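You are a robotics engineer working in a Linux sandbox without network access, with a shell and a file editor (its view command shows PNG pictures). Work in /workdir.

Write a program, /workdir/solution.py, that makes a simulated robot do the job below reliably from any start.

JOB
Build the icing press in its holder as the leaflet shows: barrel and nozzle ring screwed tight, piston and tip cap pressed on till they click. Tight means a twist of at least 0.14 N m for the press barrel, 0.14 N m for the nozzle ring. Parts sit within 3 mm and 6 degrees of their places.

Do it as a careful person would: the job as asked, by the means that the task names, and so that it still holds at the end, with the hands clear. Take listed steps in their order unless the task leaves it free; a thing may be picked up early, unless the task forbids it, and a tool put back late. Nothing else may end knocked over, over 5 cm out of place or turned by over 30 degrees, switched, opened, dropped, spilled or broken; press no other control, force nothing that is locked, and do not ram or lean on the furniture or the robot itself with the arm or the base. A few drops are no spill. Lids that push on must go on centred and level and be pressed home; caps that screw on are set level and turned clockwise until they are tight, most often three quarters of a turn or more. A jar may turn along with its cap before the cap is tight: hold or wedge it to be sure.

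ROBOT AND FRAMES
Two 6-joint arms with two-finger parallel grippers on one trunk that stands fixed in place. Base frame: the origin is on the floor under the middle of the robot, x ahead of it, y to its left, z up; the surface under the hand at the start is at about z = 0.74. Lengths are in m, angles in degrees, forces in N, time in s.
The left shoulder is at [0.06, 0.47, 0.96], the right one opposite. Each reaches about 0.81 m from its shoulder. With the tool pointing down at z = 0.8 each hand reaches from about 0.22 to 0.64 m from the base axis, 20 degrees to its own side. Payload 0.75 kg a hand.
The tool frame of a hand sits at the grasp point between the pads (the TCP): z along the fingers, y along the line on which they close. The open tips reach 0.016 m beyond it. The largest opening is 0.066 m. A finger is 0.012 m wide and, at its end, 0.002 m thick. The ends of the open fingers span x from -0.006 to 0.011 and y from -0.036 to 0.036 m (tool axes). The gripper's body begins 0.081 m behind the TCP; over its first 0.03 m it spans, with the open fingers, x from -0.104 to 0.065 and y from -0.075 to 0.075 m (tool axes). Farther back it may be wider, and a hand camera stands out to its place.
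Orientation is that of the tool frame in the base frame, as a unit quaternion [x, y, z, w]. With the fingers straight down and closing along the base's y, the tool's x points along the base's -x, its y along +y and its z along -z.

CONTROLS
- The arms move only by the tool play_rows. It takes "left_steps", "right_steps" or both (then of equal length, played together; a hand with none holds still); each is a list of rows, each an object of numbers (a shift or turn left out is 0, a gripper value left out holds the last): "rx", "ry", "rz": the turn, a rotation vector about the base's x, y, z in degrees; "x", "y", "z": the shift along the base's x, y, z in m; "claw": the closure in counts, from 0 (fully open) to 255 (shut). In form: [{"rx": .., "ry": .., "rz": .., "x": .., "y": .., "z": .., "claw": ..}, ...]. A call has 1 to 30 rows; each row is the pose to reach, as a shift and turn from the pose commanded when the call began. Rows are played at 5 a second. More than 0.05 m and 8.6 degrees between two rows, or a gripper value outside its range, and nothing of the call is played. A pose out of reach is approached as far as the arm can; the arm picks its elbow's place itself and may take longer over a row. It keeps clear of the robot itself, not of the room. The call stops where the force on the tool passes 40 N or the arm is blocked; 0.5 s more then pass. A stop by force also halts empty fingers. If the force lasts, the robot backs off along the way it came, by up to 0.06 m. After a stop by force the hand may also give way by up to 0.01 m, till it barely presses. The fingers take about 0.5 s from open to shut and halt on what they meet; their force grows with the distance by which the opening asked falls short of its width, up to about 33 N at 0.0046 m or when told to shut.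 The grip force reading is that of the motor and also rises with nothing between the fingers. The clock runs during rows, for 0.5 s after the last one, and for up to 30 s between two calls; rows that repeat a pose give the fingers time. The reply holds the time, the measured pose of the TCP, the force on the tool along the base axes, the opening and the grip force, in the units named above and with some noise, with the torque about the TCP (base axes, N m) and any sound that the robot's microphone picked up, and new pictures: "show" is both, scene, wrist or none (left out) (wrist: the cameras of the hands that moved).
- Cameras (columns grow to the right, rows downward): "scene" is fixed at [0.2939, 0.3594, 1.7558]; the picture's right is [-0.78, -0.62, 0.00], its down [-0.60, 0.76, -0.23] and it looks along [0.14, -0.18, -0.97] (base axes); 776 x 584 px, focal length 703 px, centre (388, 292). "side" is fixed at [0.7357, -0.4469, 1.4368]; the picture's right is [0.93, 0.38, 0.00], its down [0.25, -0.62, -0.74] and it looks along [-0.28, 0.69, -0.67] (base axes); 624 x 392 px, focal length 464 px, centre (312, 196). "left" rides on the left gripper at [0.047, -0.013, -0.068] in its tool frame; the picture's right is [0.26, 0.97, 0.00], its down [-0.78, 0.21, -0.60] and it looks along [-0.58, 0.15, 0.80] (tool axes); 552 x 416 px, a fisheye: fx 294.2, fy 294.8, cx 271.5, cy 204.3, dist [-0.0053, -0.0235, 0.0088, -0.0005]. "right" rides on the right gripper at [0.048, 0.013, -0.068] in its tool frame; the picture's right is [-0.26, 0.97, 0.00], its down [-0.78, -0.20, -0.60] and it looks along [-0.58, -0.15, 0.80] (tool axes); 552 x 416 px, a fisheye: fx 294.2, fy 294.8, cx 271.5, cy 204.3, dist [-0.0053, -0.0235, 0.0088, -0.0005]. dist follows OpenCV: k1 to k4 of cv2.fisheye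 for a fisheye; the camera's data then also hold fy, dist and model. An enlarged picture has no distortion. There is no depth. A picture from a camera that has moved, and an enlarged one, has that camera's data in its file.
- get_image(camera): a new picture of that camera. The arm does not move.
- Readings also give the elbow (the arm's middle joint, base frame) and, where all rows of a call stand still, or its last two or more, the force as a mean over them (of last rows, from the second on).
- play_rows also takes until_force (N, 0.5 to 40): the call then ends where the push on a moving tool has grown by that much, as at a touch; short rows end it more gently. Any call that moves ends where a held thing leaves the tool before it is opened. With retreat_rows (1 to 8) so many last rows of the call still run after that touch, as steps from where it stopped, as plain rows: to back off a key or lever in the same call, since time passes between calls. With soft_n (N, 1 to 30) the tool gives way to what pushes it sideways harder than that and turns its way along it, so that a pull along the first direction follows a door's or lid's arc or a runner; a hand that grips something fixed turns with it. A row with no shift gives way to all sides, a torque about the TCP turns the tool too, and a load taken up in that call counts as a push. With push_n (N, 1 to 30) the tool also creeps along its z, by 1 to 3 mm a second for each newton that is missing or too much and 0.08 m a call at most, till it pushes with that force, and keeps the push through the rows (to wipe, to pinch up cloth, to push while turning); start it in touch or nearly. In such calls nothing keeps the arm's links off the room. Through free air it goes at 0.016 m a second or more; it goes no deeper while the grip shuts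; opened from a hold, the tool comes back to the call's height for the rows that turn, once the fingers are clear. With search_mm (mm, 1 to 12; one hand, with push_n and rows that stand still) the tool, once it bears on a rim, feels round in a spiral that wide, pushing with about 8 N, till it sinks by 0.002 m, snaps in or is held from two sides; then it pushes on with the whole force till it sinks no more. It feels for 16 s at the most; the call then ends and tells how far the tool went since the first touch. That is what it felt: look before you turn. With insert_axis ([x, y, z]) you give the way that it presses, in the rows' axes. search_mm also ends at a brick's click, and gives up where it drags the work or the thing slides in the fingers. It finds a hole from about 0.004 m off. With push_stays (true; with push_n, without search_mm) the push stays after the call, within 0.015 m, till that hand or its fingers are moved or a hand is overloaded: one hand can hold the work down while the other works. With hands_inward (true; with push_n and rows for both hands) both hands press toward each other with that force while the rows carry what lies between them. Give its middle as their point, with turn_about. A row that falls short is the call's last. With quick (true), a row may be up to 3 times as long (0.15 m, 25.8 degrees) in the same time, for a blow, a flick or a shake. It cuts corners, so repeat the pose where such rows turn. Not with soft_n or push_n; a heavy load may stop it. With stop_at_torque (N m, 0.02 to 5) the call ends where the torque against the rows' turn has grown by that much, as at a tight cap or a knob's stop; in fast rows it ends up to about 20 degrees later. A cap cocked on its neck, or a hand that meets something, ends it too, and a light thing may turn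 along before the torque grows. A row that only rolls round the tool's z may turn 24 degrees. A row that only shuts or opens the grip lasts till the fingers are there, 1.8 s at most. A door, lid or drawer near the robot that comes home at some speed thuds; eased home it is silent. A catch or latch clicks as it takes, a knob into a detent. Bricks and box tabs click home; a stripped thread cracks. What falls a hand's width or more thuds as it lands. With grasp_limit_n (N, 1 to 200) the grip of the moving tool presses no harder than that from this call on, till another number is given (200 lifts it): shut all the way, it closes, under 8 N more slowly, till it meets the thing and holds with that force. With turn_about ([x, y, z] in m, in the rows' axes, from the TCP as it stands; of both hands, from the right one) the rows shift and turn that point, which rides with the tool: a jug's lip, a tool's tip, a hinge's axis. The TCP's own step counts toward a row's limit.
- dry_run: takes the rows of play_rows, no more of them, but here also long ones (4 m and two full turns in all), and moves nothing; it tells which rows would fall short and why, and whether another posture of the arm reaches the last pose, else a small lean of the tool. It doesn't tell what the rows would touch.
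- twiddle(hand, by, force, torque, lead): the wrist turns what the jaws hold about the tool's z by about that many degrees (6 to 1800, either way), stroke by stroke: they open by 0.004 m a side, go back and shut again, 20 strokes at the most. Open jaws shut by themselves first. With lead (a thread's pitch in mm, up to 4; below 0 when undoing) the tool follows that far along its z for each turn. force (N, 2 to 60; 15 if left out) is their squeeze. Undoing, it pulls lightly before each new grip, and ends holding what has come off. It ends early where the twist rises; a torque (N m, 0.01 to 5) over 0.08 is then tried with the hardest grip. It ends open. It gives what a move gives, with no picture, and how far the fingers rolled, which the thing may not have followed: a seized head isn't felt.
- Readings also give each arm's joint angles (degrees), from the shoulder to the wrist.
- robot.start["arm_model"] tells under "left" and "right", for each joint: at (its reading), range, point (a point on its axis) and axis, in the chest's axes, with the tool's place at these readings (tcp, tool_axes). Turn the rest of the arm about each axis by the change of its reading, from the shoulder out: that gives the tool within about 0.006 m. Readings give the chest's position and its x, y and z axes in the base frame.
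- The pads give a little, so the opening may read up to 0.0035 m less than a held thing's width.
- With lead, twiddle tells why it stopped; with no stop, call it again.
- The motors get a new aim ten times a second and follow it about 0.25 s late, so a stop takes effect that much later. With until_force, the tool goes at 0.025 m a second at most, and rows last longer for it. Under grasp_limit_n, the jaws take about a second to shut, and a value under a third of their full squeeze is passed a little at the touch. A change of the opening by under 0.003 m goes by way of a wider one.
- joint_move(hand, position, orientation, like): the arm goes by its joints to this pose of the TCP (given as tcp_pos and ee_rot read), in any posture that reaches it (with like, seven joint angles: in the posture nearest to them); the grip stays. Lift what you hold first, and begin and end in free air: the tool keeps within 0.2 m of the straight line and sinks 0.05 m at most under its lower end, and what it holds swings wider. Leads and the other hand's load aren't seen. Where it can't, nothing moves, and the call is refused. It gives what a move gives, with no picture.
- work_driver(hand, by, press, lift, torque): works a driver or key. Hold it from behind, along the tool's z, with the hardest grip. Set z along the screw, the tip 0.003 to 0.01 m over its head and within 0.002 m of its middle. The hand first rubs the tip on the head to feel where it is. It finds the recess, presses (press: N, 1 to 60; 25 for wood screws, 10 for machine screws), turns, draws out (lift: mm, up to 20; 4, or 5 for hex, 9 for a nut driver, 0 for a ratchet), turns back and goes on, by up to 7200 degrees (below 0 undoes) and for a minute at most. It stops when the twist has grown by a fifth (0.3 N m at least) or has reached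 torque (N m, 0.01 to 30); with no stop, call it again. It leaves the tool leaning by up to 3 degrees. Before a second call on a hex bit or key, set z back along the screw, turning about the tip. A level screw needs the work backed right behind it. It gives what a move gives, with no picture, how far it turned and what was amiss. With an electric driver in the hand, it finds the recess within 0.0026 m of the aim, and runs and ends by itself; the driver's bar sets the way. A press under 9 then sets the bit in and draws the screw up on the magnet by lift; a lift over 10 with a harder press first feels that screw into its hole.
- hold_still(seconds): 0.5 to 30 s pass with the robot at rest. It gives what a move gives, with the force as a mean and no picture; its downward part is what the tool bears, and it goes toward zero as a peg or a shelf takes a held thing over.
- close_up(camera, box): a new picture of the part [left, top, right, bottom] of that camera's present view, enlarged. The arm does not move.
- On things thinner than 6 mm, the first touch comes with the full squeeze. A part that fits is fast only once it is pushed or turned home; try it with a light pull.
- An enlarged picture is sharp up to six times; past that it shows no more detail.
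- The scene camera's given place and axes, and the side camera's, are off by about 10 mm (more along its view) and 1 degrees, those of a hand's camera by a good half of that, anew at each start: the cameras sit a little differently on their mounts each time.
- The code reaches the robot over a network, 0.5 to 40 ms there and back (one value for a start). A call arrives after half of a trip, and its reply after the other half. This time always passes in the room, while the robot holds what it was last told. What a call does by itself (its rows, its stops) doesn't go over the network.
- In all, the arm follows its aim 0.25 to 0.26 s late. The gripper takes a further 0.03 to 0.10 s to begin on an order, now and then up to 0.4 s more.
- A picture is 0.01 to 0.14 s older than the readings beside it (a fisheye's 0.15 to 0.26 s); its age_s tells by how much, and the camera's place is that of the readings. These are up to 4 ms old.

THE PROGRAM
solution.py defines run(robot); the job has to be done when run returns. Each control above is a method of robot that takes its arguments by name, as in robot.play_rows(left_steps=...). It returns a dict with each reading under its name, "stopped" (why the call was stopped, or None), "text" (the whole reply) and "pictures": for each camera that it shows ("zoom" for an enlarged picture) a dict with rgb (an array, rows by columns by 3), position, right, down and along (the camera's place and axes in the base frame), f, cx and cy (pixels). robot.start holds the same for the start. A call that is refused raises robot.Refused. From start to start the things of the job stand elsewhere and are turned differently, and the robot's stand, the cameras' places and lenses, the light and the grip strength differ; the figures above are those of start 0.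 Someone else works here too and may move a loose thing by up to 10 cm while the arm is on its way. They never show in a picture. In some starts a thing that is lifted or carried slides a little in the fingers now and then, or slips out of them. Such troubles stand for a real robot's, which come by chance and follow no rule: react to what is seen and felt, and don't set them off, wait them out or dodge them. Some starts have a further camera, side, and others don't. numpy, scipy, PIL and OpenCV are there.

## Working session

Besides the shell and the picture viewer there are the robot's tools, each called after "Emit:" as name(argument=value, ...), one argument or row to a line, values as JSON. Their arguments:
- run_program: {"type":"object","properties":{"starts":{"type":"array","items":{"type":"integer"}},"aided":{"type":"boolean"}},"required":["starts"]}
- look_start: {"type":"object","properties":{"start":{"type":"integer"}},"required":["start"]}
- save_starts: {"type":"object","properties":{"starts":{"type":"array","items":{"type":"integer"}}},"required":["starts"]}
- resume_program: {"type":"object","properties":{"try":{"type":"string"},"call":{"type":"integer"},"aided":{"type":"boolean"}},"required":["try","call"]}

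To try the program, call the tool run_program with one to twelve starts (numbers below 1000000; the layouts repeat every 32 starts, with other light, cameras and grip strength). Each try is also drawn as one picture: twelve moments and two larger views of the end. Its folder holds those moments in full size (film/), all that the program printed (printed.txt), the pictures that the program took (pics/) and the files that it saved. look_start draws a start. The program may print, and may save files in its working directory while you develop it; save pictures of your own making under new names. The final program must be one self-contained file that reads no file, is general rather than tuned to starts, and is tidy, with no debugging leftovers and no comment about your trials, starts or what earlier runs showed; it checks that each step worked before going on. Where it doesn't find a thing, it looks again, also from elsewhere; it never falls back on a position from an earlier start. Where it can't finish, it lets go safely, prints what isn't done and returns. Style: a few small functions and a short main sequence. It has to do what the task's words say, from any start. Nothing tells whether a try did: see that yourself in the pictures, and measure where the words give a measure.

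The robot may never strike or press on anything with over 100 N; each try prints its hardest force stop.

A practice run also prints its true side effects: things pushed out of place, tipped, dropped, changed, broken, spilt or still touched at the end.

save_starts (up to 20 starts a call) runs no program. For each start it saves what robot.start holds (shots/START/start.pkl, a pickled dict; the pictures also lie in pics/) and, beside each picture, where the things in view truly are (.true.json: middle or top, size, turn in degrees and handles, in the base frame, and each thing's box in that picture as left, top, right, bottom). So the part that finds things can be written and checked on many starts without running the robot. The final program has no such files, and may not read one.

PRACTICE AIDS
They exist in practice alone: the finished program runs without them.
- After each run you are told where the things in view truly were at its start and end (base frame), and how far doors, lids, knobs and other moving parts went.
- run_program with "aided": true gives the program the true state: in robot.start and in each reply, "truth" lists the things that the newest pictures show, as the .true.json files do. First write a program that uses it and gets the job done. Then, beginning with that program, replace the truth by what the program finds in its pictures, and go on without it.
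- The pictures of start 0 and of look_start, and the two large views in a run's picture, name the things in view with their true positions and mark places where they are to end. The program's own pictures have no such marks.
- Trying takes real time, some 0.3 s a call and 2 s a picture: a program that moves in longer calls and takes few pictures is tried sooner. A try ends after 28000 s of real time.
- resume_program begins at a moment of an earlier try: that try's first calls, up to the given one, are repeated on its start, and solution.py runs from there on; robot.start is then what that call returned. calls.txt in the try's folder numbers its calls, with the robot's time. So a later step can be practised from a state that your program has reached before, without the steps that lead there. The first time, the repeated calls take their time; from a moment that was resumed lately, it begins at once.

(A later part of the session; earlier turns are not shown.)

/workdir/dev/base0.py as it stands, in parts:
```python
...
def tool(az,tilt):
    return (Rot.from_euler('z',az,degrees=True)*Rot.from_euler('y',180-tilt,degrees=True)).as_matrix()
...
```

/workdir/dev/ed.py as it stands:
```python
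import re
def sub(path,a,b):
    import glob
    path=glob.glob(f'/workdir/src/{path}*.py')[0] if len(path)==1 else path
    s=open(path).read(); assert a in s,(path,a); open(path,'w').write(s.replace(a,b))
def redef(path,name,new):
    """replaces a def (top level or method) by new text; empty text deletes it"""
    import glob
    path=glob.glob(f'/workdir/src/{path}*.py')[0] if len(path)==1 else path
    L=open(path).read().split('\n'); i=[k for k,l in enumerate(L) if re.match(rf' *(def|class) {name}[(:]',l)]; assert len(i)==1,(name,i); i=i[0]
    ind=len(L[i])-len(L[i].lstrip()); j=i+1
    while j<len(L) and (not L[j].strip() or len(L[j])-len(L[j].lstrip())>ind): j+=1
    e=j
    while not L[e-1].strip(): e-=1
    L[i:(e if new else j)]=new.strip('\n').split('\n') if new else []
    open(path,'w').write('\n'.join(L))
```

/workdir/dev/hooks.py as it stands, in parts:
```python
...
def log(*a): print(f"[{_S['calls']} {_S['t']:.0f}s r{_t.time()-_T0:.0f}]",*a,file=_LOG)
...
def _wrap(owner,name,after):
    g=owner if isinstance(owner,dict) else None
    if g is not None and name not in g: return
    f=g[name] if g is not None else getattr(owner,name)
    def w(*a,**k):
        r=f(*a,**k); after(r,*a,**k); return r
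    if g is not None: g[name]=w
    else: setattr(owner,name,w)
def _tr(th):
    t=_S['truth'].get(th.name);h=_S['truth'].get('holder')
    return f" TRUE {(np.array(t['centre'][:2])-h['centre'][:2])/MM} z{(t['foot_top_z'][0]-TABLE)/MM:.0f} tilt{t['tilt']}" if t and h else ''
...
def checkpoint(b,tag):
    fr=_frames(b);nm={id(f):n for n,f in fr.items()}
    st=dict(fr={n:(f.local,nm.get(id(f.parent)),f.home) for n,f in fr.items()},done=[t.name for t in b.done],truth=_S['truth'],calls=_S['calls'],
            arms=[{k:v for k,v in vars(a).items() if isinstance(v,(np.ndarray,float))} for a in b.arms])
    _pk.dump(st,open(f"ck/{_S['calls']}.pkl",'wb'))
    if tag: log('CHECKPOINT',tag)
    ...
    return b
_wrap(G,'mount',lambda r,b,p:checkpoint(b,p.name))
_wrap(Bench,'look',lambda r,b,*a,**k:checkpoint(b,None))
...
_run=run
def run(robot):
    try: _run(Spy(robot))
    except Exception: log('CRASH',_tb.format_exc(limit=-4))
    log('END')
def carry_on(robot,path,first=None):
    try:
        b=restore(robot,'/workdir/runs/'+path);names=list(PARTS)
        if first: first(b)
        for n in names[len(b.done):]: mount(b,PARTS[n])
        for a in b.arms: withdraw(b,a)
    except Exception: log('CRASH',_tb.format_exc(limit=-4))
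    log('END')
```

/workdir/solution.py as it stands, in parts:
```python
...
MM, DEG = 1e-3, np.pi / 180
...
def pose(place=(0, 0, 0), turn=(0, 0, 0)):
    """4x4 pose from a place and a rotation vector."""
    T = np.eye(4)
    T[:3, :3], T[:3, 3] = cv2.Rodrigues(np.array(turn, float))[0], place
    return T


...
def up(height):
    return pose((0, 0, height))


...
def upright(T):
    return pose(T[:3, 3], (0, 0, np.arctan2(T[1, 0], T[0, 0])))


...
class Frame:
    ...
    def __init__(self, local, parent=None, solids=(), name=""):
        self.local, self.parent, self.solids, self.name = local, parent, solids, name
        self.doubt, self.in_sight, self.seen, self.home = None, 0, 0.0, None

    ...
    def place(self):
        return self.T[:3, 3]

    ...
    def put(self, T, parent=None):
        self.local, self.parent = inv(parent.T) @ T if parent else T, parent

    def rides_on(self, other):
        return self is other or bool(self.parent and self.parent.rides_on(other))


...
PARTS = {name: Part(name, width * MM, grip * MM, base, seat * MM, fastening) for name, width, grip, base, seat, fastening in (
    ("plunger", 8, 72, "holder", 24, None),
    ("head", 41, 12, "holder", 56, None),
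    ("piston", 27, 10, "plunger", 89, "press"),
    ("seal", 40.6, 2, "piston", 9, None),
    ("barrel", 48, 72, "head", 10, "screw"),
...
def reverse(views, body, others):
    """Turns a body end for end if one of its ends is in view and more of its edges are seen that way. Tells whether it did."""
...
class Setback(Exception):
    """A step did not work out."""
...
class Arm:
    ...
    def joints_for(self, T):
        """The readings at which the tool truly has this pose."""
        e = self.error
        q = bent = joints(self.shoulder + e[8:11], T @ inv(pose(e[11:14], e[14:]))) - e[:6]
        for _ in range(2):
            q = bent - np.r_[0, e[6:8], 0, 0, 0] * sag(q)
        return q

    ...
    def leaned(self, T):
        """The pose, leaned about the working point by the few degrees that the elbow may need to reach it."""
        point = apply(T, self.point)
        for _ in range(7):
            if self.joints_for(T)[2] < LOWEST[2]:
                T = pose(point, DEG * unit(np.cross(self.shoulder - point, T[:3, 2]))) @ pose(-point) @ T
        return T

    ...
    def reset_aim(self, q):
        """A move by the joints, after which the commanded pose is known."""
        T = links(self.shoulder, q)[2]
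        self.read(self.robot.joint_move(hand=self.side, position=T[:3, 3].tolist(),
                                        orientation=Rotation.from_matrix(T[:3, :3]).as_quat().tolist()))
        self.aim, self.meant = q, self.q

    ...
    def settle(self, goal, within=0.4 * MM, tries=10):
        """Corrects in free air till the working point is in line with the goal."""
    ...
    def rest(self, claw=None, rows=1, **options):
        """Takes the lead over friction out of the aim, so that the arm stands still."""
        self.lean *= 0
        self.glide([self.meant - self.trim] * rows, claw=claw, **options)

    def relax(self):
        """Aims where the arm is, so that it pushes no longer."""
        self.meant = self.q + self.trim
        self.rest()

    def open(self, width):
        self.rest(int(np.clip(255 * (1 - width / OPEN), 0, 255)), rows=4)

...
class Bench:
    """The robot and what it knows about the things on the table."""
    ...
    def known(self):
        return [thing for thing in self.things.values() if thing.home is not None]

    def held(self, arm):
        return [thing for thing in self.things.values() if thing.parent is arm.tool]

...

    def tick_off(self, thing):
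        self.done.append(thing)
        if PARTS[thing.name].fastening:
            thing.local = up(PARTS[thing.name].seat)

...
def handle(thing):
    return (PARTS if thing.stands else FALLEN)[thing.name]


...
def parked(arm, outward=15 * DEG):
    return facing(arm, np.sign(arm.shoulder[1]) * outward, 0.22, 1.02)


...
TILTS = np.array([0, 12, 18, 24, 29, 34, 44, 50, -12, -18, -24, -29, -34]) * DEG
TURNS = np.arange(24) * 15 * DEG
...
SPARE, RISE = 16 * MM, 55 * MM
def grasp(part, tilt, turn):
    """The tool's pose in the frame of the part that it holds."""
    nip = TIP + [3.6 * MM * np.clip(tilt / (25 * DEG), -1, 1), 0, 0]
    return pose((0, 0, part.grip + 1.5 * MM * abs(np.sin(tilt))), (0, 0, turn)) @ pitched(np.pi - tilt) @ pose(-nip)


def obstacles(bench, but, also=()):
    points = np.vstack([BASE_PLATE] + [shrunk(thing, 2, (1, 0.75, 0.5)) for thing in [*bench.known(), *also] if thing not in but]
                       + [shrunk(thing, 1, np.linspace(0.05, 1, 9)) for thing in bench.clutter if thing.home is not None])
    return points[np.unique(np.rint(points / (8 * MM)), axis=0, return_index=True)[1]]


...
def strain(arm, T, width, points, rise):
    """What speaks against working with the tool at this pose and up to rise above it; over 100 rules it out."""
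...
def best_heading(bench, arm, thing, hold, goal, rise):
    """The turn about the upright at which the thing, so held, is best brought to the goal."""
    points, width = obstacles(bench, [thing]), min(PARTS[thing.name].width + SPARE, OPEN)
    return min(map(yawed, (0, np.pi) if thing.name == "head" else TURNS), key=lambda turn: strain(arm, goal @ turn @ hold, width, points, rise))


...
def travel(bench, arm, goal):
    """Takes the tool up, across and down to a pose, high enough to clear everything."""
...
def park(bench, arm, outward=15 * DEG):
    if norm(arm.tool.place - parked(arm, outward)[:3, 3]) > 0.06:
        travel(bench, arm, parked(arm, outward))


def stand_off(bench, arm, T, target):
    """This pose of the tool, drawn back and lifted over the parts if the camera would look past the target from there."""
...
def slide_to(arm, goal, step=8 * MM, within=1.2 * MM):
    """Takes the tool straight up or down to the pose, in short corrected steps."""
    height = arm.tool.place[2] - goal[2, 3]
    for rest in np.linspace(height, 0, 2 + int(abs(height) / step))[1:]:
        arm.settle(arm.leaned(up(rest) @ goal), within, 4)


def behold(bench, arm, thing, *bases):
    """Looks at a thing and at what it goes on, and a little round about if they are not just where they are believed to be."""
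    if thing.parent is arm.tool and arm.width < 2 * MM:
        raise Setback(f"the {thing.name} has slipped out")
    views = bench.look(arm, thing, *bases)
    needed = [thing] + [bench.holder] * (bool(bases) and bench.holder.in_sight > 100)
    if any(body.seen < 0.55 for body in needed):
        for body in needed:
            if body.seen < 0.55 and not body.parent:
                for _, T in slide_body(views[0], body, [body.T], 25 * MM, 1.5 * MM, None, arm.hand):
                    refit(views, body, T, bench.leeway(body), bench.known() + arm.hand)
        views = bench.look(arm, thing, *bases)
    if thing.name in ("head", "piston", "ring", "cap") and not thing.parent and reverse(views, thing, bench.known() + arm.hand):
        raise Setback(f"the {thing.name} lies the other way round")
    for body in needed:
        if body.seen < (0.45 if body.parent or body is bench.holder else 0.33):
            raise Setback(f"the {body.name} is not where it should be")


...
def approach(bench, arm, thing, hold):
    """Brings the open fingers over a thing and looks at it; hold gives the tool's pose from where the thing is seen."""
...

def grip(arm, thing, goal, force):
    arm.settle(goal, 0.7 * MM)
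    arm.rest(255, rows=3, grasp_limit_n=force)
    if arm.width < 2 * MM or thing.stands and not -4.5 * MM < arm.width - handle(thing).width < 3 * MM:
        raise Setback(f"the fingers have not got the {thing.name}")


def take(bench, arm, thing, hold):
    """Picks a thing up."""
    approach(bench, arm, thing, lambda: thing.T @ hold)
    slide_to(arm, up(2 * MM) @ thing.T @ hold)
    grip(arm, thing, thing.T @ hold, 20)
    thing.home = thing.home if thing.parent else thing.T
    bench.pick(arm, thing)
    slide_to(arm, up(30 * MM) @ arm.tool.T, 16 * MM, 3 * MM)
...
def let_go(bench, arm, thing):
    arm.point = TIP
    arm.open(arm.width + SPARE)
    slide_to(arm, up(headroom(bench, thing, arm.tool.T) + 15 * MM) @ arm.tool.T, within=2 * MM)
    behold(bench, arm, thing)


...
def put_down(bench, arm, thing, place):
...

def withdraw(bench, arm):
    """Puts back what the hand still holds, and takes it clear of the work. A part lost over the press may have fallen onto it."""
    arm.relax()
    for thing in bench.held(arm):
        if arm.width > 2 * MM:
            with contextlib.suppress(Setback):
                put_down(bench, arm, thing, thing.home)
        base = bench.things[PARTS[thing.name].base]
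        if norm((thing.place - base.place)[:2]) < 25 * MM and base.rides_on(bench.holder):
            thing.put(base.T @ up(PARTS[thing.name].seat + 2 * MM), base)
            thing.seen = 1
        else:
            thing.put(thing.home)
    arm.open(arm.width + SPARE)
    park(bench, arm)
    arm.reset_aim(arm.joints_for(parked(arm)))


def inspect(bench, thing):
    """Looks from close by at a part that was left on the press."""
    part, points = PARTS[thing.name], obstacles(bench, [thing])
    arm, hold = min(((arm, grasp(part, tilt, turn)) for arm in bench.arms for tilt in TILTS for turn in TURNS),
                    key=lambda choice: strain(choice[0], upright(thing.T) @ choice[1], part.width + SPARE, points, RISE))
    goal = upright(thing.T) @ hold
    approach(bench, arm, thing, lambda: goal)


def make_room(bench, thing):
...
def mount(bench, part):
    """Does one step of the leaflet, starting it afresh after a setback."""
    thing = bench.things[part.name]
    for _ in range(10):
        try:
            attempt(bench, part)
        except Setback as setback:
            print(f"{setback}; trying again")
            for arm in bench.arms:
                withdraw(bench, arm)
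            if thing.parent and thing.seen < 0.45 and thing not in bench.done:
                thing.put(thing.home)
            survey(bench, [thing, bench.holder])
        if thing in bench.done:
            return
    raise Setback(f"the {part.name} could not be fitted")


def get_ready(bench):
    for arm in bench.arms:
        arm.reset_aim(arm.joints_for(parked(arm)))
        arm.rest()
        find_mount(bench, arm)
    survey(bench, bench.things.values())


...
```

View /workdir/view/a.png

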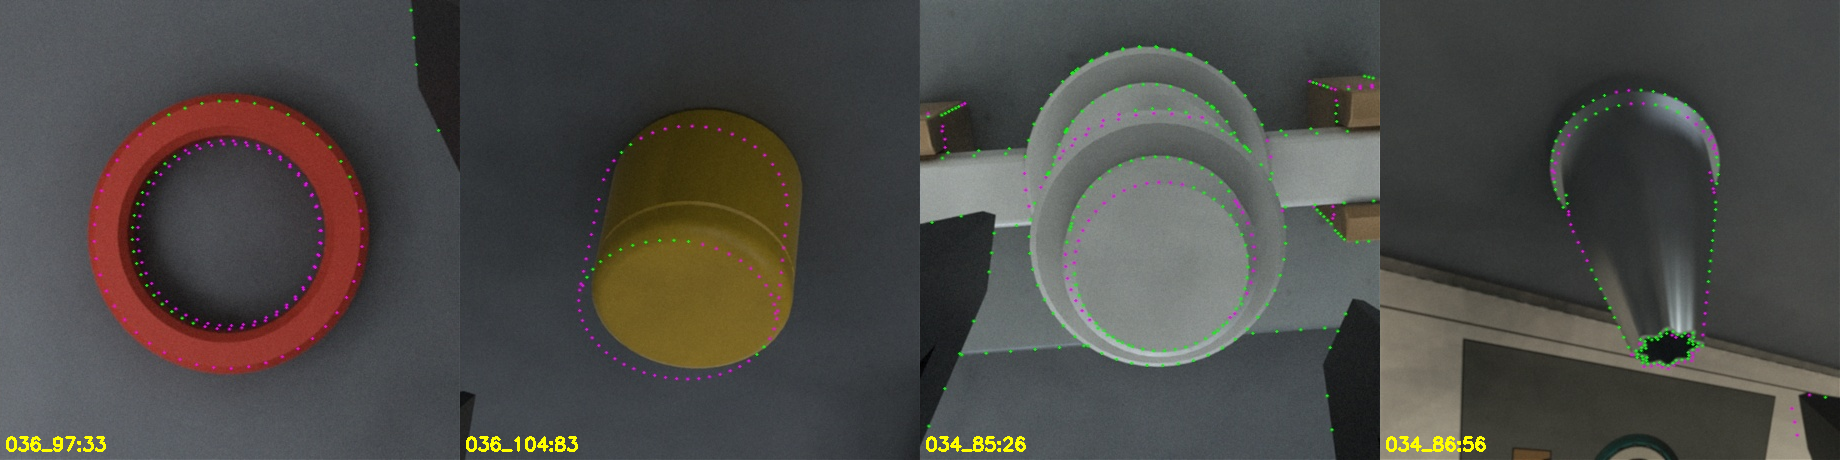

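```bash
cd /workdir; python - <<'E'
import sys;sys.path.insert(0,'dev')
from ed import *
sub('a','self.doubt, self.in_sight, self.seen, self.home = None, 0, 0.0, None','self.doubt, self.in_sight, self.seen, self.home, self.fell = None, 0, 0.0, None, False')
sub('e','''    def tick_off(self, thing):''','''    def lose(self, thing):
        """Notes that a thing has fallen somewhere, in any posture; the search begins where it last rested."""
        thing.put(thing.home)
        thing.fell = True

    def tick_off(self, thing):''')
sub('h','''    if thing.name in ("head", "piston", "ring", "cap") and not thing.parent and reverse(views, thing, bench.known() + arm.hand):
''','''    either_way = thing.name in ("head", "piston", "ring", "cap") and not thing.parent and (thing.fell or not thing.stands)
    if either_way and reverse(views, thing, bench.known() + arm.hand):
''')
redef('h','grip','''
def grip(arm, thing, goal, force):
    """Shuts the fingers on a thing at this pose, and anew a little higher if they have caught a wider rim."""
    width = handle(thing).width
    for lift in (0, 1.2 * MM, 2.4 * MM):
        arm.settle(up(lift) @ goal, 0.7 * MM)
        arm.rest(255, rows=4, grasp_limit_n=force)
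        if arm.width < (width - 4.5 * MM if thing.stands else 2 * MM):
            break
        if arm.width < width + 3 * MM or not thing.stands:
            return
        arm.open(width + SPARE)
    raise Setback(f"the fingers have not got the {thing.name}")
''')
redef('h','withdraw','''
def withdraw(bench, arm):
    """Puts back what the hand still holds, and takes it clear of the work. A part lost over the press may have fallen onto it."""
    arm.relax()
    for thing in bench.held(arm) if arm.width > 2 * MM else ():
        with contextlib.suppress(Setback):
            put_down(bench, arm, thing, thing.home)
    for thing in bench.held(arm):
        base = bench.things[PARTS[thing.name].base]
        if norm((thing.place - base.place)[:2]) < 25 * MM and base.rides_on(bench.holder):
            thing.put(base.T @ up(PARTS[thing.name].seat + 2 * MM), base)
            thing.seen = 1
        else:
            bench.lose(thing)
    arm.open(arm.width + SPARE)
    park(bench, arm)
    arm.reset_aim(arm.joints_for(parked(arm)))
''')
sub('h','''thing not in bench.done:
                thing.put(thing.home)''','''thing not in bench.done:
                bench.lose(thing)''')
redef('h','inspect','''
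def inspect(bench, thing):
    """Looks from close by at a part on the press, and gives the arm that did so and its pose for gripping that part."""
    part, points = PARTS[thing.name], obstacles(bench, [thing])
    arm, hold = min(((arm, grasp(part, tilt, turn)) for arm in bench.arms for tilt in TILTS for turn in TURNS),
                    key=lambda choice: strain(choice[0], pose(thing.place) @ choice[1], part.width + SPARE, points, RISE))
    approach(bench, arm, thing, lambda: pose(thing.place) @ hold)
    return arm, hold
''')
sub('h','''def get_ready(bench):''','''def centre(bench):
    """Nudges the finished press back to the middle of its holder if the work has pushed it aside."""
    ring, head = bench.things["ring"], bench.things["head"]
    arm, hold = inspect(bench, ring)
    for allowed in np.array([1.4, 1.5, 1.7, 2, 2.7]) * MM:
        behold(bench, arm, ring, head)
        aside = (head.place - bench.holder.place) * [1, 1, 0]
        if norm(aside) < allowed:
            return
        slide_to(arm, up(2 * MM) @ pose(ring.place) @ hold)
        grip(arm, ring, pose(ring.place) @ hold, 20)
        arm.settle(pose(-aside) @ arm.tool.T, tries=4)
        arm.relax()
        let_go(bench, arm, ring)
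    raise Setback("the press sits off the middle of its holder")


def get_ready(bench):''')
redef('h','run','''
def run(robot):
    bench, to_do = Bench(robot), [*PARTS, "final check"]
    try:
        get_ready(bench)
        for part in PARTS.values():
            mount(bench, part)
            print(f"{to_do.pop(0)}: fitted")
        centre(bench)
        print("the press is built")
    except (Setback, robot.Refused) as trouble:
        print(f"{trouble}; not done: {', '.join(to_do)}")
    for arm in bench.arms:
        with contextlib.suppress(Setback, robot.Refused):
            withdraw(bench, arm)
''')
sub('dev/hooks.py',"_wrap(G,'mount',","_wrap(G,'centre',lambda r,b:checkpoint(b,'centred'))\n_wrap(G,'mount',")
E
cat > dev/x11.py <<'E'
# fault injection: lets go of some parts on the way to, or over, the seat
_bring=bring;_DR={}
def bring(b,a,t,seat,entry):
    if not _DR:
        rs=np.random.RandomState(int(b.holder.place[0]*1e7)%99991);_DR.update({n:rs.rand() for n in rs.choice(list(PARTS),3,False)});_DR['x']=0
    u=_DR.pop(t.name,None)
    if u is not None:
        heading=best_heading(b,a,t,inv(t.local),upright(seat.T),max(entry+25*MM,RISE));a.point=t.local[:3,3]
        goal=lambda h:a.leaned(up(h)@upright(seat.T)@heading@inv(t.local))
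        travel(b,a,stand_off(b,a,goal(entry+25*MM),seat.place));behold(b,a,t,seat.parent);travel(b,a,goal(entry+(4+16*u)*MM))
        a.open(a.width+8*MM);a.rest(rows=3);b.robot.get_image(camera='scene');b.robot.get_image(camera=a.side);log('CHECKPOINT DROP',t.name,_tr(t))
        slide_to(a,up(45*MM)@a.tool.T,20*MM,4*MM);a.rest(255,rows=12);checkpoint(b,None);raise Setback('dropped on purpose')
    return _bring(b,a,t,seat,entry)
E
./mk dev/x11.py; sed -i 's/np.array(\[1.4, 1.5, 1.7, 2, 2.7\])/np.array([0.6, 1.0, 1.7, 2, 2.7])/' solution.py
```

```text
(no output)
```

Emit:
run_program(
  starts=[115,119,122,124,99,100,102,107,108,111],
  aided=true,
)

```text
start 115: the program ran to its end; ended at 1914 s after 1478 calls; force stops 0; side effects: none; picture: runs/037_start115/film.png
truly, at the start (base frame, m): press holder middle [0.47, 0.0, 0.774], turned -90.0 degrees; plunger middle [0.405, 0.286, 0.789], turned 179.0 degrees; winged press head middle [0.497, -0.318, 0.75], turned -140.0 degrees; piston seal middle [0.358, -0.142, 0.744], turned -115.0 degrees; star nozzle middle [0.436, -0.17, 0.76], turned -5.0 degrees; piston middle [0.506, 0.18, 0.75], turned 158.0 degrees; press barrel middle [0.334, -0.016, 0.793], turned -38.0 degrees; nozzle ring middle [0.323, 0.121, 0.749], turned -51.0 degrees; tip cap middle [0.527, -0.131, 0.75], turned 78.0 degrees; cake tin middle [0.57, -0.51, 0.777], turned -90.0 degrees; press leaflet middle [0.769, 0.029, 0.873], turned -76.0 degrees
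truly, at the end (base frame, m): press holder middle [0.468, 0.001, 0.774], turned -92.0 degrees; plunger middle [0.468, 0.001, 0.813], turned 72.0 degrees; winged press head middle [0.469, 0.001, 0.806], turned 88.0 degrees; piston seal middle [0.469, 0.001, 0.866], turned -14.0 degrees; star nozzle middle [0.469, 0.001, 0.928], turned -120.0 degrees; piston middle [0.468, 0.001, 0.863], turned -128.0 degrees; press barrel middle [0.469, 0.001, 0.859], turned 25.0 degrees; nozzle ring middle [0.469, 0.001, 0.906], turned -152.0 degrees; tip cap middle [0.469, 0.001, 0.943], turned -21.0 degrees; lid middle [0.58, 0.51, 0.828], turned -90.0 degrees; biscuit tin middle [0.58, 0.51, 0.782], turned -90.0 degrees; cake tin middle [0.57, -0.51, 0.777], turned -90.0 degrees
the left arm stopped: stopped in row 13 (left hand): the held thing left the tool; the commanded pose is now the measured one; trying again
plunger: fitted
dropped on purpose; trying again
head: fitted
piston: fitted
seal: fitted
barrel: fitted
dropped on purpose; trying again
nozzle: fitted
dropped on purpose; trying again
ring: fitted
cap: fitted
the press is built

start 119: the program ran to its end; ended at 1052 s after 570 calls; force stops 0; side effects: none; picture: runs/037_start119/film.png
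truly, at the start (base frame, m): press holder middle [0.582, 0.105, 0.774], turned -89.0 degrees; plunger middle [0.585, 0.241, 0.789], turned 132.0 degrees; winged press head middle [0.446, -0.197, 0.75], turned -65.0 degrees; piston seal middle [0.257, -0.018, 0.744], turned -89.0 degrees; star nozzle middle [0.502, -0.032, 0.76], turned -62.0 degrees; piston middle [0.286, 0.123, 0.75], turned 171.0 degrees; press barrel middle [0.464, 0.064, 0.793], turned 38.0 degrees; nozzle ring middle [0.455, 0.199, 0.749], turned 19.0 degrees; tip cap middle [0.366, 0.083, 0.75], turned -127.0 degrees
truly, at the end (base frame, m): press holder middle [0.582, 0.105, 0.774], turned -89.0 degrees; plunger middle [0.582, 0.105, 0.813], turned 75.0 degrees; winged press head middle [0.582, 0.105, 0.806], turned -89.0 degrees; piston seal middle [0.257, -0.018, 0.744], turned -89.0 degrees; star nozzle middle [0.502, -0.032, 0.76], turned -62.0 degrees; piston middle [0.177, 0.111, 0.75], turned -87.0 degrees; press barrel middle [0.464, 0.064, 0.793], turned 38.0 degrees; nozzle ring middle [0.455, 0.199, 0.749], turned 19.0 degrees; tip cap middle [0.366, 0.083, 0.75], turned -127.0 degrees; lid middle [0.58, 0.61, 0.828], turned -90.0 degrees; cake tin middle [0.57, -0.41, 0.777], turned -90.0 degrees; biscuit tin middle [0.58, 0.61, 0.782], turned -90.0 degrees
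plunger: fitted
head: fitted
dropped on purpose; trying again
the piston is not where it should be; trying again
not found: piston; not done: piston, seal, barrel, nozzle, ring, cap, final check

start 122: the program ran to its end; ended at 751 s after 523 calls; force stops 0; side effects: none; picture: runs/037_start122/film.png
truly, at the start (base frame, m): press holder middle [0.528, 0.051, 0.774], turned -139.0 degrees; plunger middle [0.537, -0.095, 0.789], turned -60.0 degrees; winged press head middle [0.383, -0.185, 0.75], turned 45.0 degrees; piston seal middle [0.395, -0.35, 0.744], turned 163.0 degrees; star nozzle middle [0.531, -0.258, 0.76], turned 99.0 degrees; piston middle [0.318, -0.001, 0.75], turned 128.0 degrees; press barrel middle [0.535, 0.274, 0.793], turned -35.0 degrees; nozzle ring middle [0.417, 0.251, 0.749], turned -99.0 degrees; tip cap middle [0.477, -0.215, 0.75], turned -90.0 degrees
truly, at the end (base frame, m): press holder middle [0.528, 0.051, 0.774], turned -139.0 degrees; plunger middle [0.528, 0.051, 0.813], turned -14.0 degrees; winged press head middle [0.528, 0.048, 0.866], turned -140.0 degrees; piston seal middle [0.395, -0.35, 0.744], turned 163.0 degrees; star nozzle middle [0.531, -0.258, 0.76], turned 99.0 degrees; piston middle [0.318, -0.001, 0.75], turned 128.0 degrees; press barrel middle [0.535, 0.274, 0.793], turned -35.0 degrees; nozzle ring middle [0.417, 0.251, 0.749], turned -99.0 degrees; tip cap middle [0.477, -0.215, 0.75], turned -90.0 degrees; lid middle [0.58, 0.51, 0.828], turned -90.0 degrees; cake tin middle [0.57, -0.51, 0.777], turned -90.0 degrees; biscuit tin middle [0.58, 0.51, 0.782], turned -90.0 degrees
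plunger: fitted
dropped on purpose; trying again
the head is not where it should be; trying again
not found: head; not done: head, piston, seal, barrel, nozzle, ring, cap, final check

start 124: the program ran to its end; ended at 935 s after 440 calls; force stops 0; side effects: none; picture: runs/037_start124/film.png
truly, at the start (base frame, m): press holder middle [0.521, 0.17, 0.774], turned -106.0 degrees; plunger middle [0.504, 0.432, 0.789], turned 81.0 degrees; winged press head middle [0.444, -0.052, 0.75], turned -102.0 degrees; piston seal middle [0.395, 0.261, 0.744], turned -149.0 degrees; star nozzle middle [0.422, 0.355, 0.76], turned -111.0 degrees; piston middle [0.366, 0.555, 0.75], turned -83.0 degrees; press barrel middle [0.327, 0.346, 0.793], turned 143.0 degrees; nozzle ring middle [0.529, 0.349, 0.749], turned 130.0 degrees; tip cap middle [0.33, 0.058, 0.75], turned -146.0 degrees; cake tin middle [0.57, -0.31, 0.777], turned -90.0 degrees
truly, at the end (base frame, m): press holder middle [0.475, 0.217, 0.774], turned -110.0 degrees; plunger middle [0.475, 0.217, 0.813], turned 46.0 degrees; winged press head middle [0.476, 0.216, 0.806], turned 70.0 degrees; piston seal middle [0.395, 0.261, 0.744], turned -149.0 degrees; star nozzle middle [0.422, 0.355, 0.76], turned -111.0 degrees; piston middle [0.486, 0.249, 0.822], turned -165.0 degrees; press barrel middle [0.327, 0.346, 0.793], turned 143.0 degrees; nozzle ring middle [0.529, 0.349, 0.749], turned 130.0 degrees; tip cap middle [0.33, 0.058, 0.75], turned -146.0 degrees; lid middle [0.58, 0.71, 0.828], turned -90.0 degrees; cake tin middle [0.57, -0.31, 0.777], turned -90.0 degrees; biscuit tin middle [0.58, 0.71, 0.782], turned -90.0 degrees
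dropped on purpose; trying again
plunger: fitted
head: fitted
the left arm stopped: stopped in row 13 (left hand): the held thing left the tool; the commanded pose is now the measured one; trying again
the piston is not where it should be; trying again
not found: piston; not done: piston, seal, barrel, nozzle, ring, cap, final check

start 99: the program ran to its end; ended at 2086 s after 1734 calls; force stops 0; side effects: none; picture: runs/037_start99/film.png
truly, at the start (base frame, m): press holder middle [0.393, 0.161, 0.774], turned 19.0 degrees; plunger middle [0.451, 0.553, 0.789], turned -54.0 degrees; winged press head middle [0.288, -0.005, 0.75], turned -31.0 degrees; piston seal middle [0.534, 0.065, 0.744], turned 53.0 degrees; star nozzle middle [0.554, -0.135, 0.76], turned -58.0 degrees; piston middle [0.374, 0.298, 0.75], turned -48.0 degrees; press barrel middle [0.556, -0.015, 0.793], turned -17.0 degrees; nozzle ring middle [0.511, 0.365, 0.749], turned -45.0 degrees; tip cap middle [0.43, -0.145, 0.75], turned -45.0 degrees; cake tin middle [0.57, -0.31, 0.777], turned -90.0 degrees
truly, at the end (base frame, m): press holder middle [0.393, 0.161, 0.774], turned 19.0 degrees; plunger middle [0.394, 0.161, 0.813], turned -116.0 degrees; winged press head middle [0.394, 0.161, 0.806], turned 19.0 degrees; piston seal middle [0.394, 0.161, 0.866], turned 142.0 degrees; star nozzle middle [0.394, 0.161, 0.928], turned -75.0 degrees; piston middle [0.394, 0.161, 0.863], turned 4.0 degrees; press barrel middle [0.394, 0.161, 0.859], turned -102.0 degrees; nozzle ring middle [0.394, 0.161, 0.906], turned -30.0 degrees; tip cap middle [0.394, 0.161, 0.943], turned 32.0 degrees; lid middle [0.58, 0.71, 0.828], turned -90.0 degrees; biscuit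 tin middle [0.58, 0.71, 0.782], turned -90.0 degrees; cake tin middle [0.57, -0.31, 0.777], turned -90.0 degrees
plunger: fitted
head: fitted
dropped on purpose; trying again
the piston is not where it should be; trying again
piston: fitted
seal: fitted
barrel: fitted
dropped on purpose; trying again
nozzle: fitted
the left arm stopped: stopped in row 19 (left hand): the held thing left the tool; the commanded pose is now the measured one; trying again
the left arm stopped: stopped in row 17 (left hand): the held thing left the tool; the commanded pose is now the measured one; trying again
ring: fitted
dropped on purpose; trying again
cap: fitted
the press is built

start 100: the program ran to its end; ended at 7113 s after 1835 calls; force stops 0; side effects: none; picture: runs/037_start100/film.png
truly, at the start (base frame, m): press holder middle [0.3, -0.046, 0.774], turned -60.0 degrees; plunger middle [0.469, 0.176, 0.789], turned 78.0 degrees; winged press head middle [0.487, -0.234, 0.75], turned 53.0 degrees; piston seal middle [0.443, 0.029, 0.744], turned -123.0 degrees; star nozzle middle [0.541, -0.047, 0.76], turned -144.0 degrees; piston middle [0.341, 0.124, 0.75], turned -22.0 degrees; press barrel middle [0.383, 0.202, 0.793], turned 62.0 degrees; nozzle ring middle [0.527, 0.079, 0.749], turned 64.0 degrees; tip cap middle [0.451, 0.105, 0.75], turned -10.0 degrees
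truly, at the end (base frame, m): press holder middle [0.3, -0.046, 0.774], turned -60.0 degrees; plunger middle [0.3, -0.042, 0.814], turned 129.0 degrees; winged press head middle [0.299, -0.043, 0.807], turned 120.0 degrees; piston seal middle [0.3, -0.038, 0.867], turned -171.0 degrees; star nozzle middle [0.541, -0.047, 0.76], turned -144.0 degrees; piston middle [0.3, -0.039, 0.864], turned -157.0 degrees; press barrel middle [0.318, 0.009, 0.883], turned -111.0 degrees; nozzle ring middle [0.527, 0.079, 0.749], turned 64.0 degrees; tip cap middle [0.451, 0.105, 0.75], turned -10.0 degrees; lid middle [0.58, 0.51, 0.828], turned -90.0 degrees; biscuit tin middle [0.58, 0.51, 0.782], turned -90.0 degrees; cake tin middle [0.57, -0.51, 0.777], turned -90.0 degrees
plunger: fitted
head: fitted
dropped on purpose; trying again
piston: fitted
dropped on purpose; trying again
seal: fitted
dropped on purpose; trying again
the barrel is not where it should be; trying again
the barrel is not where it should be; trying again
the barrel is not where it should be; trying again
the barrel is not where it should be; trying again
the barrel is not where it should be; trying again
the barrel is not where it should be; trying again
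the barrel is not where it should be; trying again
the barrel is not where it should be; trying again
the barrel is not where it should be; trying again
the barrel could not be fitted; not done: barrel, nozzle, ring, cap, final check

start 102: the program ran to its end; ended at 1224 s after 747 calls; force stops 0; side effects: none; picture: runs/037_start102/film.png
truly, at the start (base frame, m): press holder middle [0.446, 0.109, 0.774], turned 78.0 degrees; plunger middle [0.62, -0.047, 0.789], turned 69.0 degrees; winged press head middle [0.366, -0.113, 0.75], turned -129.0 degrees; piston seal middle [0.536, -0.181, 0.744], turned -40.0 degrees; star nozzle middle [0.504, -0.054, 0.76], turned 15.0 degrees; piston middle [0.504, 0.392, 0.75], turned -133.0 degrees; press barrel middle [0.484, 0.282, 0.793], turned 176.0 degrees; nozzle ring middle [0.596, 0.388, 0.749], turned -123.0 degrees; tip cap middle [0.579, 0.097, 0.75], turned -179.0 degrees
truly, at the end (base frame, m): press holder middle [0.446, 0.109, 0.774], turned 78.0 degrees; plunger middle [0.446, 0.109, 0.813], turned 91.0 degrees; winged press head middle [0.446, 0.109, 0.806], turned -102.0 degrees; piston seal middle [0.48, 0.05, 0.768], turned -1.0 degrees; star nozzle middle [0.504, -0.054, 0.76], turned 15.0 degrees; piston middle [0.446, 0.109, 0.863], turned -6.0 degrees; press barrel middle [0.484, 0.282, 0.793], turned 176.0 degrees; nozzle ring middle [0.596, 0.388, 0.749], turned -123.0 degrees; tip cap middle [0.579, 0.097, 0.75], turned -179.0 degrees; lid middle [0.63, 0.61, 0.828], turned -90.0 degrees
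dropped on purpose; trying again
plunger: fitted
head: fitted
dropped on purpose; trying again
piston: fitted
the right arm stopped: stopped in row 21 (right hand): the held thing left the tool; the commanded pose is now the measured one; trying again
the seal is not where it should be; trying again
no arm can bring the seal to its place; trying again
no arm can bring the seal to its place; trying again
no arm can bring the seal to its place; trying again
no arm can bring the seal to its place; trying again
no arm can bring the seal to its place; trying again
no arm can bring the seal to its place; trying again
no arm can bring the seal to its place; trying again
no arm can bring the seal to its place; trying again
the seal could not be fitted; not done: seal, barrel, nozzle, ring, cap, final check

start 107: the program ran to its end; ended at 1664 s after 1353 calls; force stops 0; side effects: none; picture: runs/037_start107/film.png
truly, at the start (base frame, m): press holder middle [0.424, 0.136, 0.774], turned -104.0 degrees; plunger middle [0.611, 0.106, 0.789], turned 79.0 degrees; winged press head middle [0.46, -0.273, 0.75], turned 16.0 degrees; piston seal middle [0.442, -0.148, 0.744], turned -112.0 degrees; star nozzle middle [0.585, -0.058, 0.76], turned 26.0 degrees; piston middle [0.577, 0.293, 0.75], turned 79.0 degrees; press barrel middle [0.454, -0.056, 0.793], turned 102.0 degrees; nozzle ring middle [0.394, 0.337, 0.749], turned -45.0 degrees; tip cap middle [0.324, -0.042, 0.75], turned -170.0 degrees
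truly, at the end (base frame, m): press holder middle [0.424, 0.136, 0.774], turned -105.0 degrees; plunger middle [0.423, 0.136, 0.813], turned -48.0 degrees; winged press head middle [0.424, 0.136, 0.806], turned -106.0 degrees; piston seal middle [0.424, 0.135, 0.866], turned 175.0 degrees; star nozzle middle [0.423, 0.136, 0.928], turned 7.0 degrees; piston middle [0.423, 0.136, 0.863], turned 82.0 degrees; press barrel middle [0.424, 0.136, 0.859], turned 32.0 degrees; nozzle ring middle [0.424, 0.136, 0.906], turned 62.0 degrees; tip cap middle [0.423, 0.136, 0.943], turned -109.0 degrees; lid middle [0.58, 0.51, 0.828], turned -90.0 degrees; cake tin middle [0.57, -0.51, 0.777], turned -90.0 degrees; biscuit tin middle [0.58, 0.51, 0.782], turned -90.0 degrees
dropped on purpose; trying again
plunger: fitted
the head is not where it should be; trying again
the right arm stopped: stopped in row 12 (right hand): the held thing left the tool; the commanded pose is now the measured one; trying again
the head is not where it should be; trying again
head: fitted
piston: fitted
seal: fitted
barrel: fitted
nozzle: fitted
dropped on purpose; trying again
ring: fitted
dropped on purpose; trying again
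cap: fitted
the press is built

start 108: the program ran to its end; ended at 1353 s after 1171 calls; force stops 0; side effects: none; picture: runs/037_start108/film.png
truly, at the start (base frame, m): press holder middle [0.385, 0.127, 0.774], turned -12.0 degrees; plunger middle [0.424, 0.526, 0.789], turned -77.0 degrees; winged press head middle [0.348, -0.128, 0.75], turned 130.0 degrees; piston seal middle [0.521, 0.342, 0.744], turned 159.0 degrees; star nozzle middle [0.625, 0.111, 0.76], turned -172.0 degrees; piston middle [0.254, 0.308, 0.75], turned 117.0 degrees; press barrel middle [0.503, 0.433, 0.793], turned -156.0 degrees; nozzle ring middle [0.586, 0.209, 0.749], turned 50.0 degrees; tip cap middle [0.62, -0.141, 0.75], turned 19.0 degrees; cake tin middle [0.57, -0.31, 0.777], turned -90.0 degrees
truly, at the end (base frame, m): press holder middle [0.385, 0.127, 0.774], turned -12.0 degrees; plunger middle [0.386, 0.127, 0.813], turned -142.0 degrees; winged press head middle [0.385, 0.127, 0.806], turned 168.0 degrees; piston seal middle [0.386, 0.127, 0.866], turned 106.0 degrees; star nozzle middle [0.385, 0.127, 0.928], turned 76.0 degrees; piston middle [0.386, 0.127, 0.863], turned -145.0 degrees; press barrel middle [0.385, 0.127, 0.859], turned 76.0 degrees; nozzle ring middle [0.385, 0.127, 0.906], turned -28.0 degrees; tip cap middle [0.385, 0.127, 0.943], turned -12.0 degrees; lid middle [0.58, 0.71, 0.828], turned -90.0 degrees; biscuit tin middle [0.58, 0.71, 0.782], turned -90.0 degrees
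dropped on purpose; trying again
plunger: fitted
head: fitted
dropped on purpose; trying again
the piston is not where it should be; trying again
piston: fitted
seal: fitted
barrel: fitted
nozzle: fitted
ring: fitted
dropped on purpose; trying again
cap: fitted
the press is built

start 111: the program ran to its end; ended at 1521 s after 701 calls; force stops 0; side effects: none; picture: runs/037_start111/film.png
truly, at the start (base frame, m): press holder middle [0.544, 0.146, 0.774], turned -134.0 degrees; plunger middle [0.452, -0.011, 0.789], turned -178.0 degrees; winged press head middle [0.304, 0.253, 0.75], turned 119.0 degrees; piston seal middle [0.385, 0.076, 0.744], turned -153.0 degrees; star nozzle middle [0.29, -0.04, 0.76], turned 61.0 degrees; piston middle [0.403, 0.295, 0.75], turned -176.0 degrees; press barrel middle [0.449, 0.391, 0.793], turned -167.0 degrees; nozzle ring middle [0.605, 0.314, 0.749], turned 93.0 degrees; tip cap middle [0.559, -0.075, 0.75], turned 53.0 degrees
truly, at the end (base frame, m): press holder middle [0.544, 0.146, 0.774], turned -133.0 degrees; plunger middle [0.544, 0.147, 0.813], turned 177.0 degrees; winged press head middle [0.544, 0.147, 0.806], turned 47.0 degrees; piston seal middle [0.544, 0.147, 0.866], turned 117.0 degrees; star nozzle middle [0.29, -0.04, 0.76], turned 61.0 degrees; piston middle [0.544, 0.147, 0.863], turned -12.0 degrees; press barrel middle [0.557, 0.16, 0.91], turned -69.0 degrees; nozzle ring middle [0.605, 0.314, 0.749], turned 93.0 degrees; tip cap middle [0.559, -0.075, 0.75], turned 53.0 degrees; lid middle [0.58, 0.66, 0.828], turned -90.0 degrees; biscuit tin middle [0.58, 0.66, 0.782], turned -90.0 degrees; cake tin middle [0.57, -0.36, 0.777], turned -90.0 degrees
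plunger: fitted
head: fitted
dropped on purpose; trying again
the piston is not where it should be; trying again
piston: fitted
dropped on purpose; trying again
seal: fitted
dropped on purpose; trying again
the barrel is not where it should be; trying again
not found: barrel; not done: barrel, nozzle, ring, cap, final check
```

```bash
cd /workdir; grep -h 'DROP' runs/037*/log.txt | sed 's/.*DROP //; s/TRUE//; s/\.0//g' | sort | tr '\n' ';'; echo; for s in 124 102 122 111 100; do echo $s $(awk '/SETBACK the (piston|seal|head|barrel) is not|left the tool/{f=1} f&&/look.*holder [01]/&&!/\|/{print $1,$4,$5}' runs/037_start$s/log.txt | head -6 | tr '\n' ' '); done; for s in 115 99 107 108; do awk '/CHECKPOINT cap/{f=1} f&&/look/' runs/037_start$s/log.txt | grep head | sed -E 's/.*\| head/head/; s/z56.*//' | tr '\n' ' '; echo; done; ls runs/037_start119/film | tail -3
```

```text
barrel   [1 7] z126 tilt6;barrel   [13 14] z107 tilt21;cap   [0 -1] z194 tilt0;cap   [1 -1] z194 tilt0;cap   [2 1] z194 tilt0;head   [0 -3] z94 tilt21;head   [0 0] z56 tilt0;nozzle   [0 2] z168 tilt0;nozzle   [3 -8] z167 tilt13;piston   [-114 -66] z0 tilt180;piston   [-117 12] z0 tilt0;piston   [-405 6] z0 tilt0;piston   [0 0] z115 tilt0;piston   [0 0] z115 tilt0;piston   [262 185] z0 tilt0;plunger   [-1 0] z24 tilt0;plunger   [0 0] z24 tilt0;plunger   [0 0] z24 tilt0;plunger   [1 -1] z24 tilt0;ring   [0 1] z163 tilt0;ring   [0 2] z163 tilt0;seal   [-1 0] z122 tilt0;seal   [0 0] z122 tilt0;
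124 [319 look25 r [327 look26 r [337 look27 r [350 look28 l [357 look29 l [363 look30 l
102 [481 look35 r [486 look36 r [491 look37 r [499 look38 l [504 look39 l [509 look40 l
122 [303 look22 r [316 look23 r [331 look24 r [344 look25 l [358 look26 l [369 look27 l
111 [580 look45 r [590 look46 r [600 look47 r [607 look48 l [612 look49 l [620 look50 l
100 [529 look45 r [539 look46 r [549 look47 r [557 look48 l [567 look49 l [577 look50 l
head 0.00/0 [-0.5 0.7 56.0 0.1 -0.5] TRUE [0.0 1.0]  head 0.00/0 [-0.5 0.6 56.0 0.0 -0.3] TRUE [1.0 0.0]  
head 0.93/176 [1.3 0.3 56.0 0.1 0.2] TRUE [1.0 0.0]  head 0.91/180 [0.8 -0.2 56.0 0.2 0.2] TRUE [1.0 0.0]  
head 0.88/69 [-0.0 -0.3 56.0 0.3 0.1] TRUE [0.0 0.0]  
head 0.00/0 [0.0 0.4 56.0 -0.3 -0.1] TRUE [0.0 0.0]  head 0.00/0 [-0.0 0.4 56.0 -0.4 -0.2] TRUE [0.0 0.0]  
09_799s.png
10_923s.png
11_1052s.png
```

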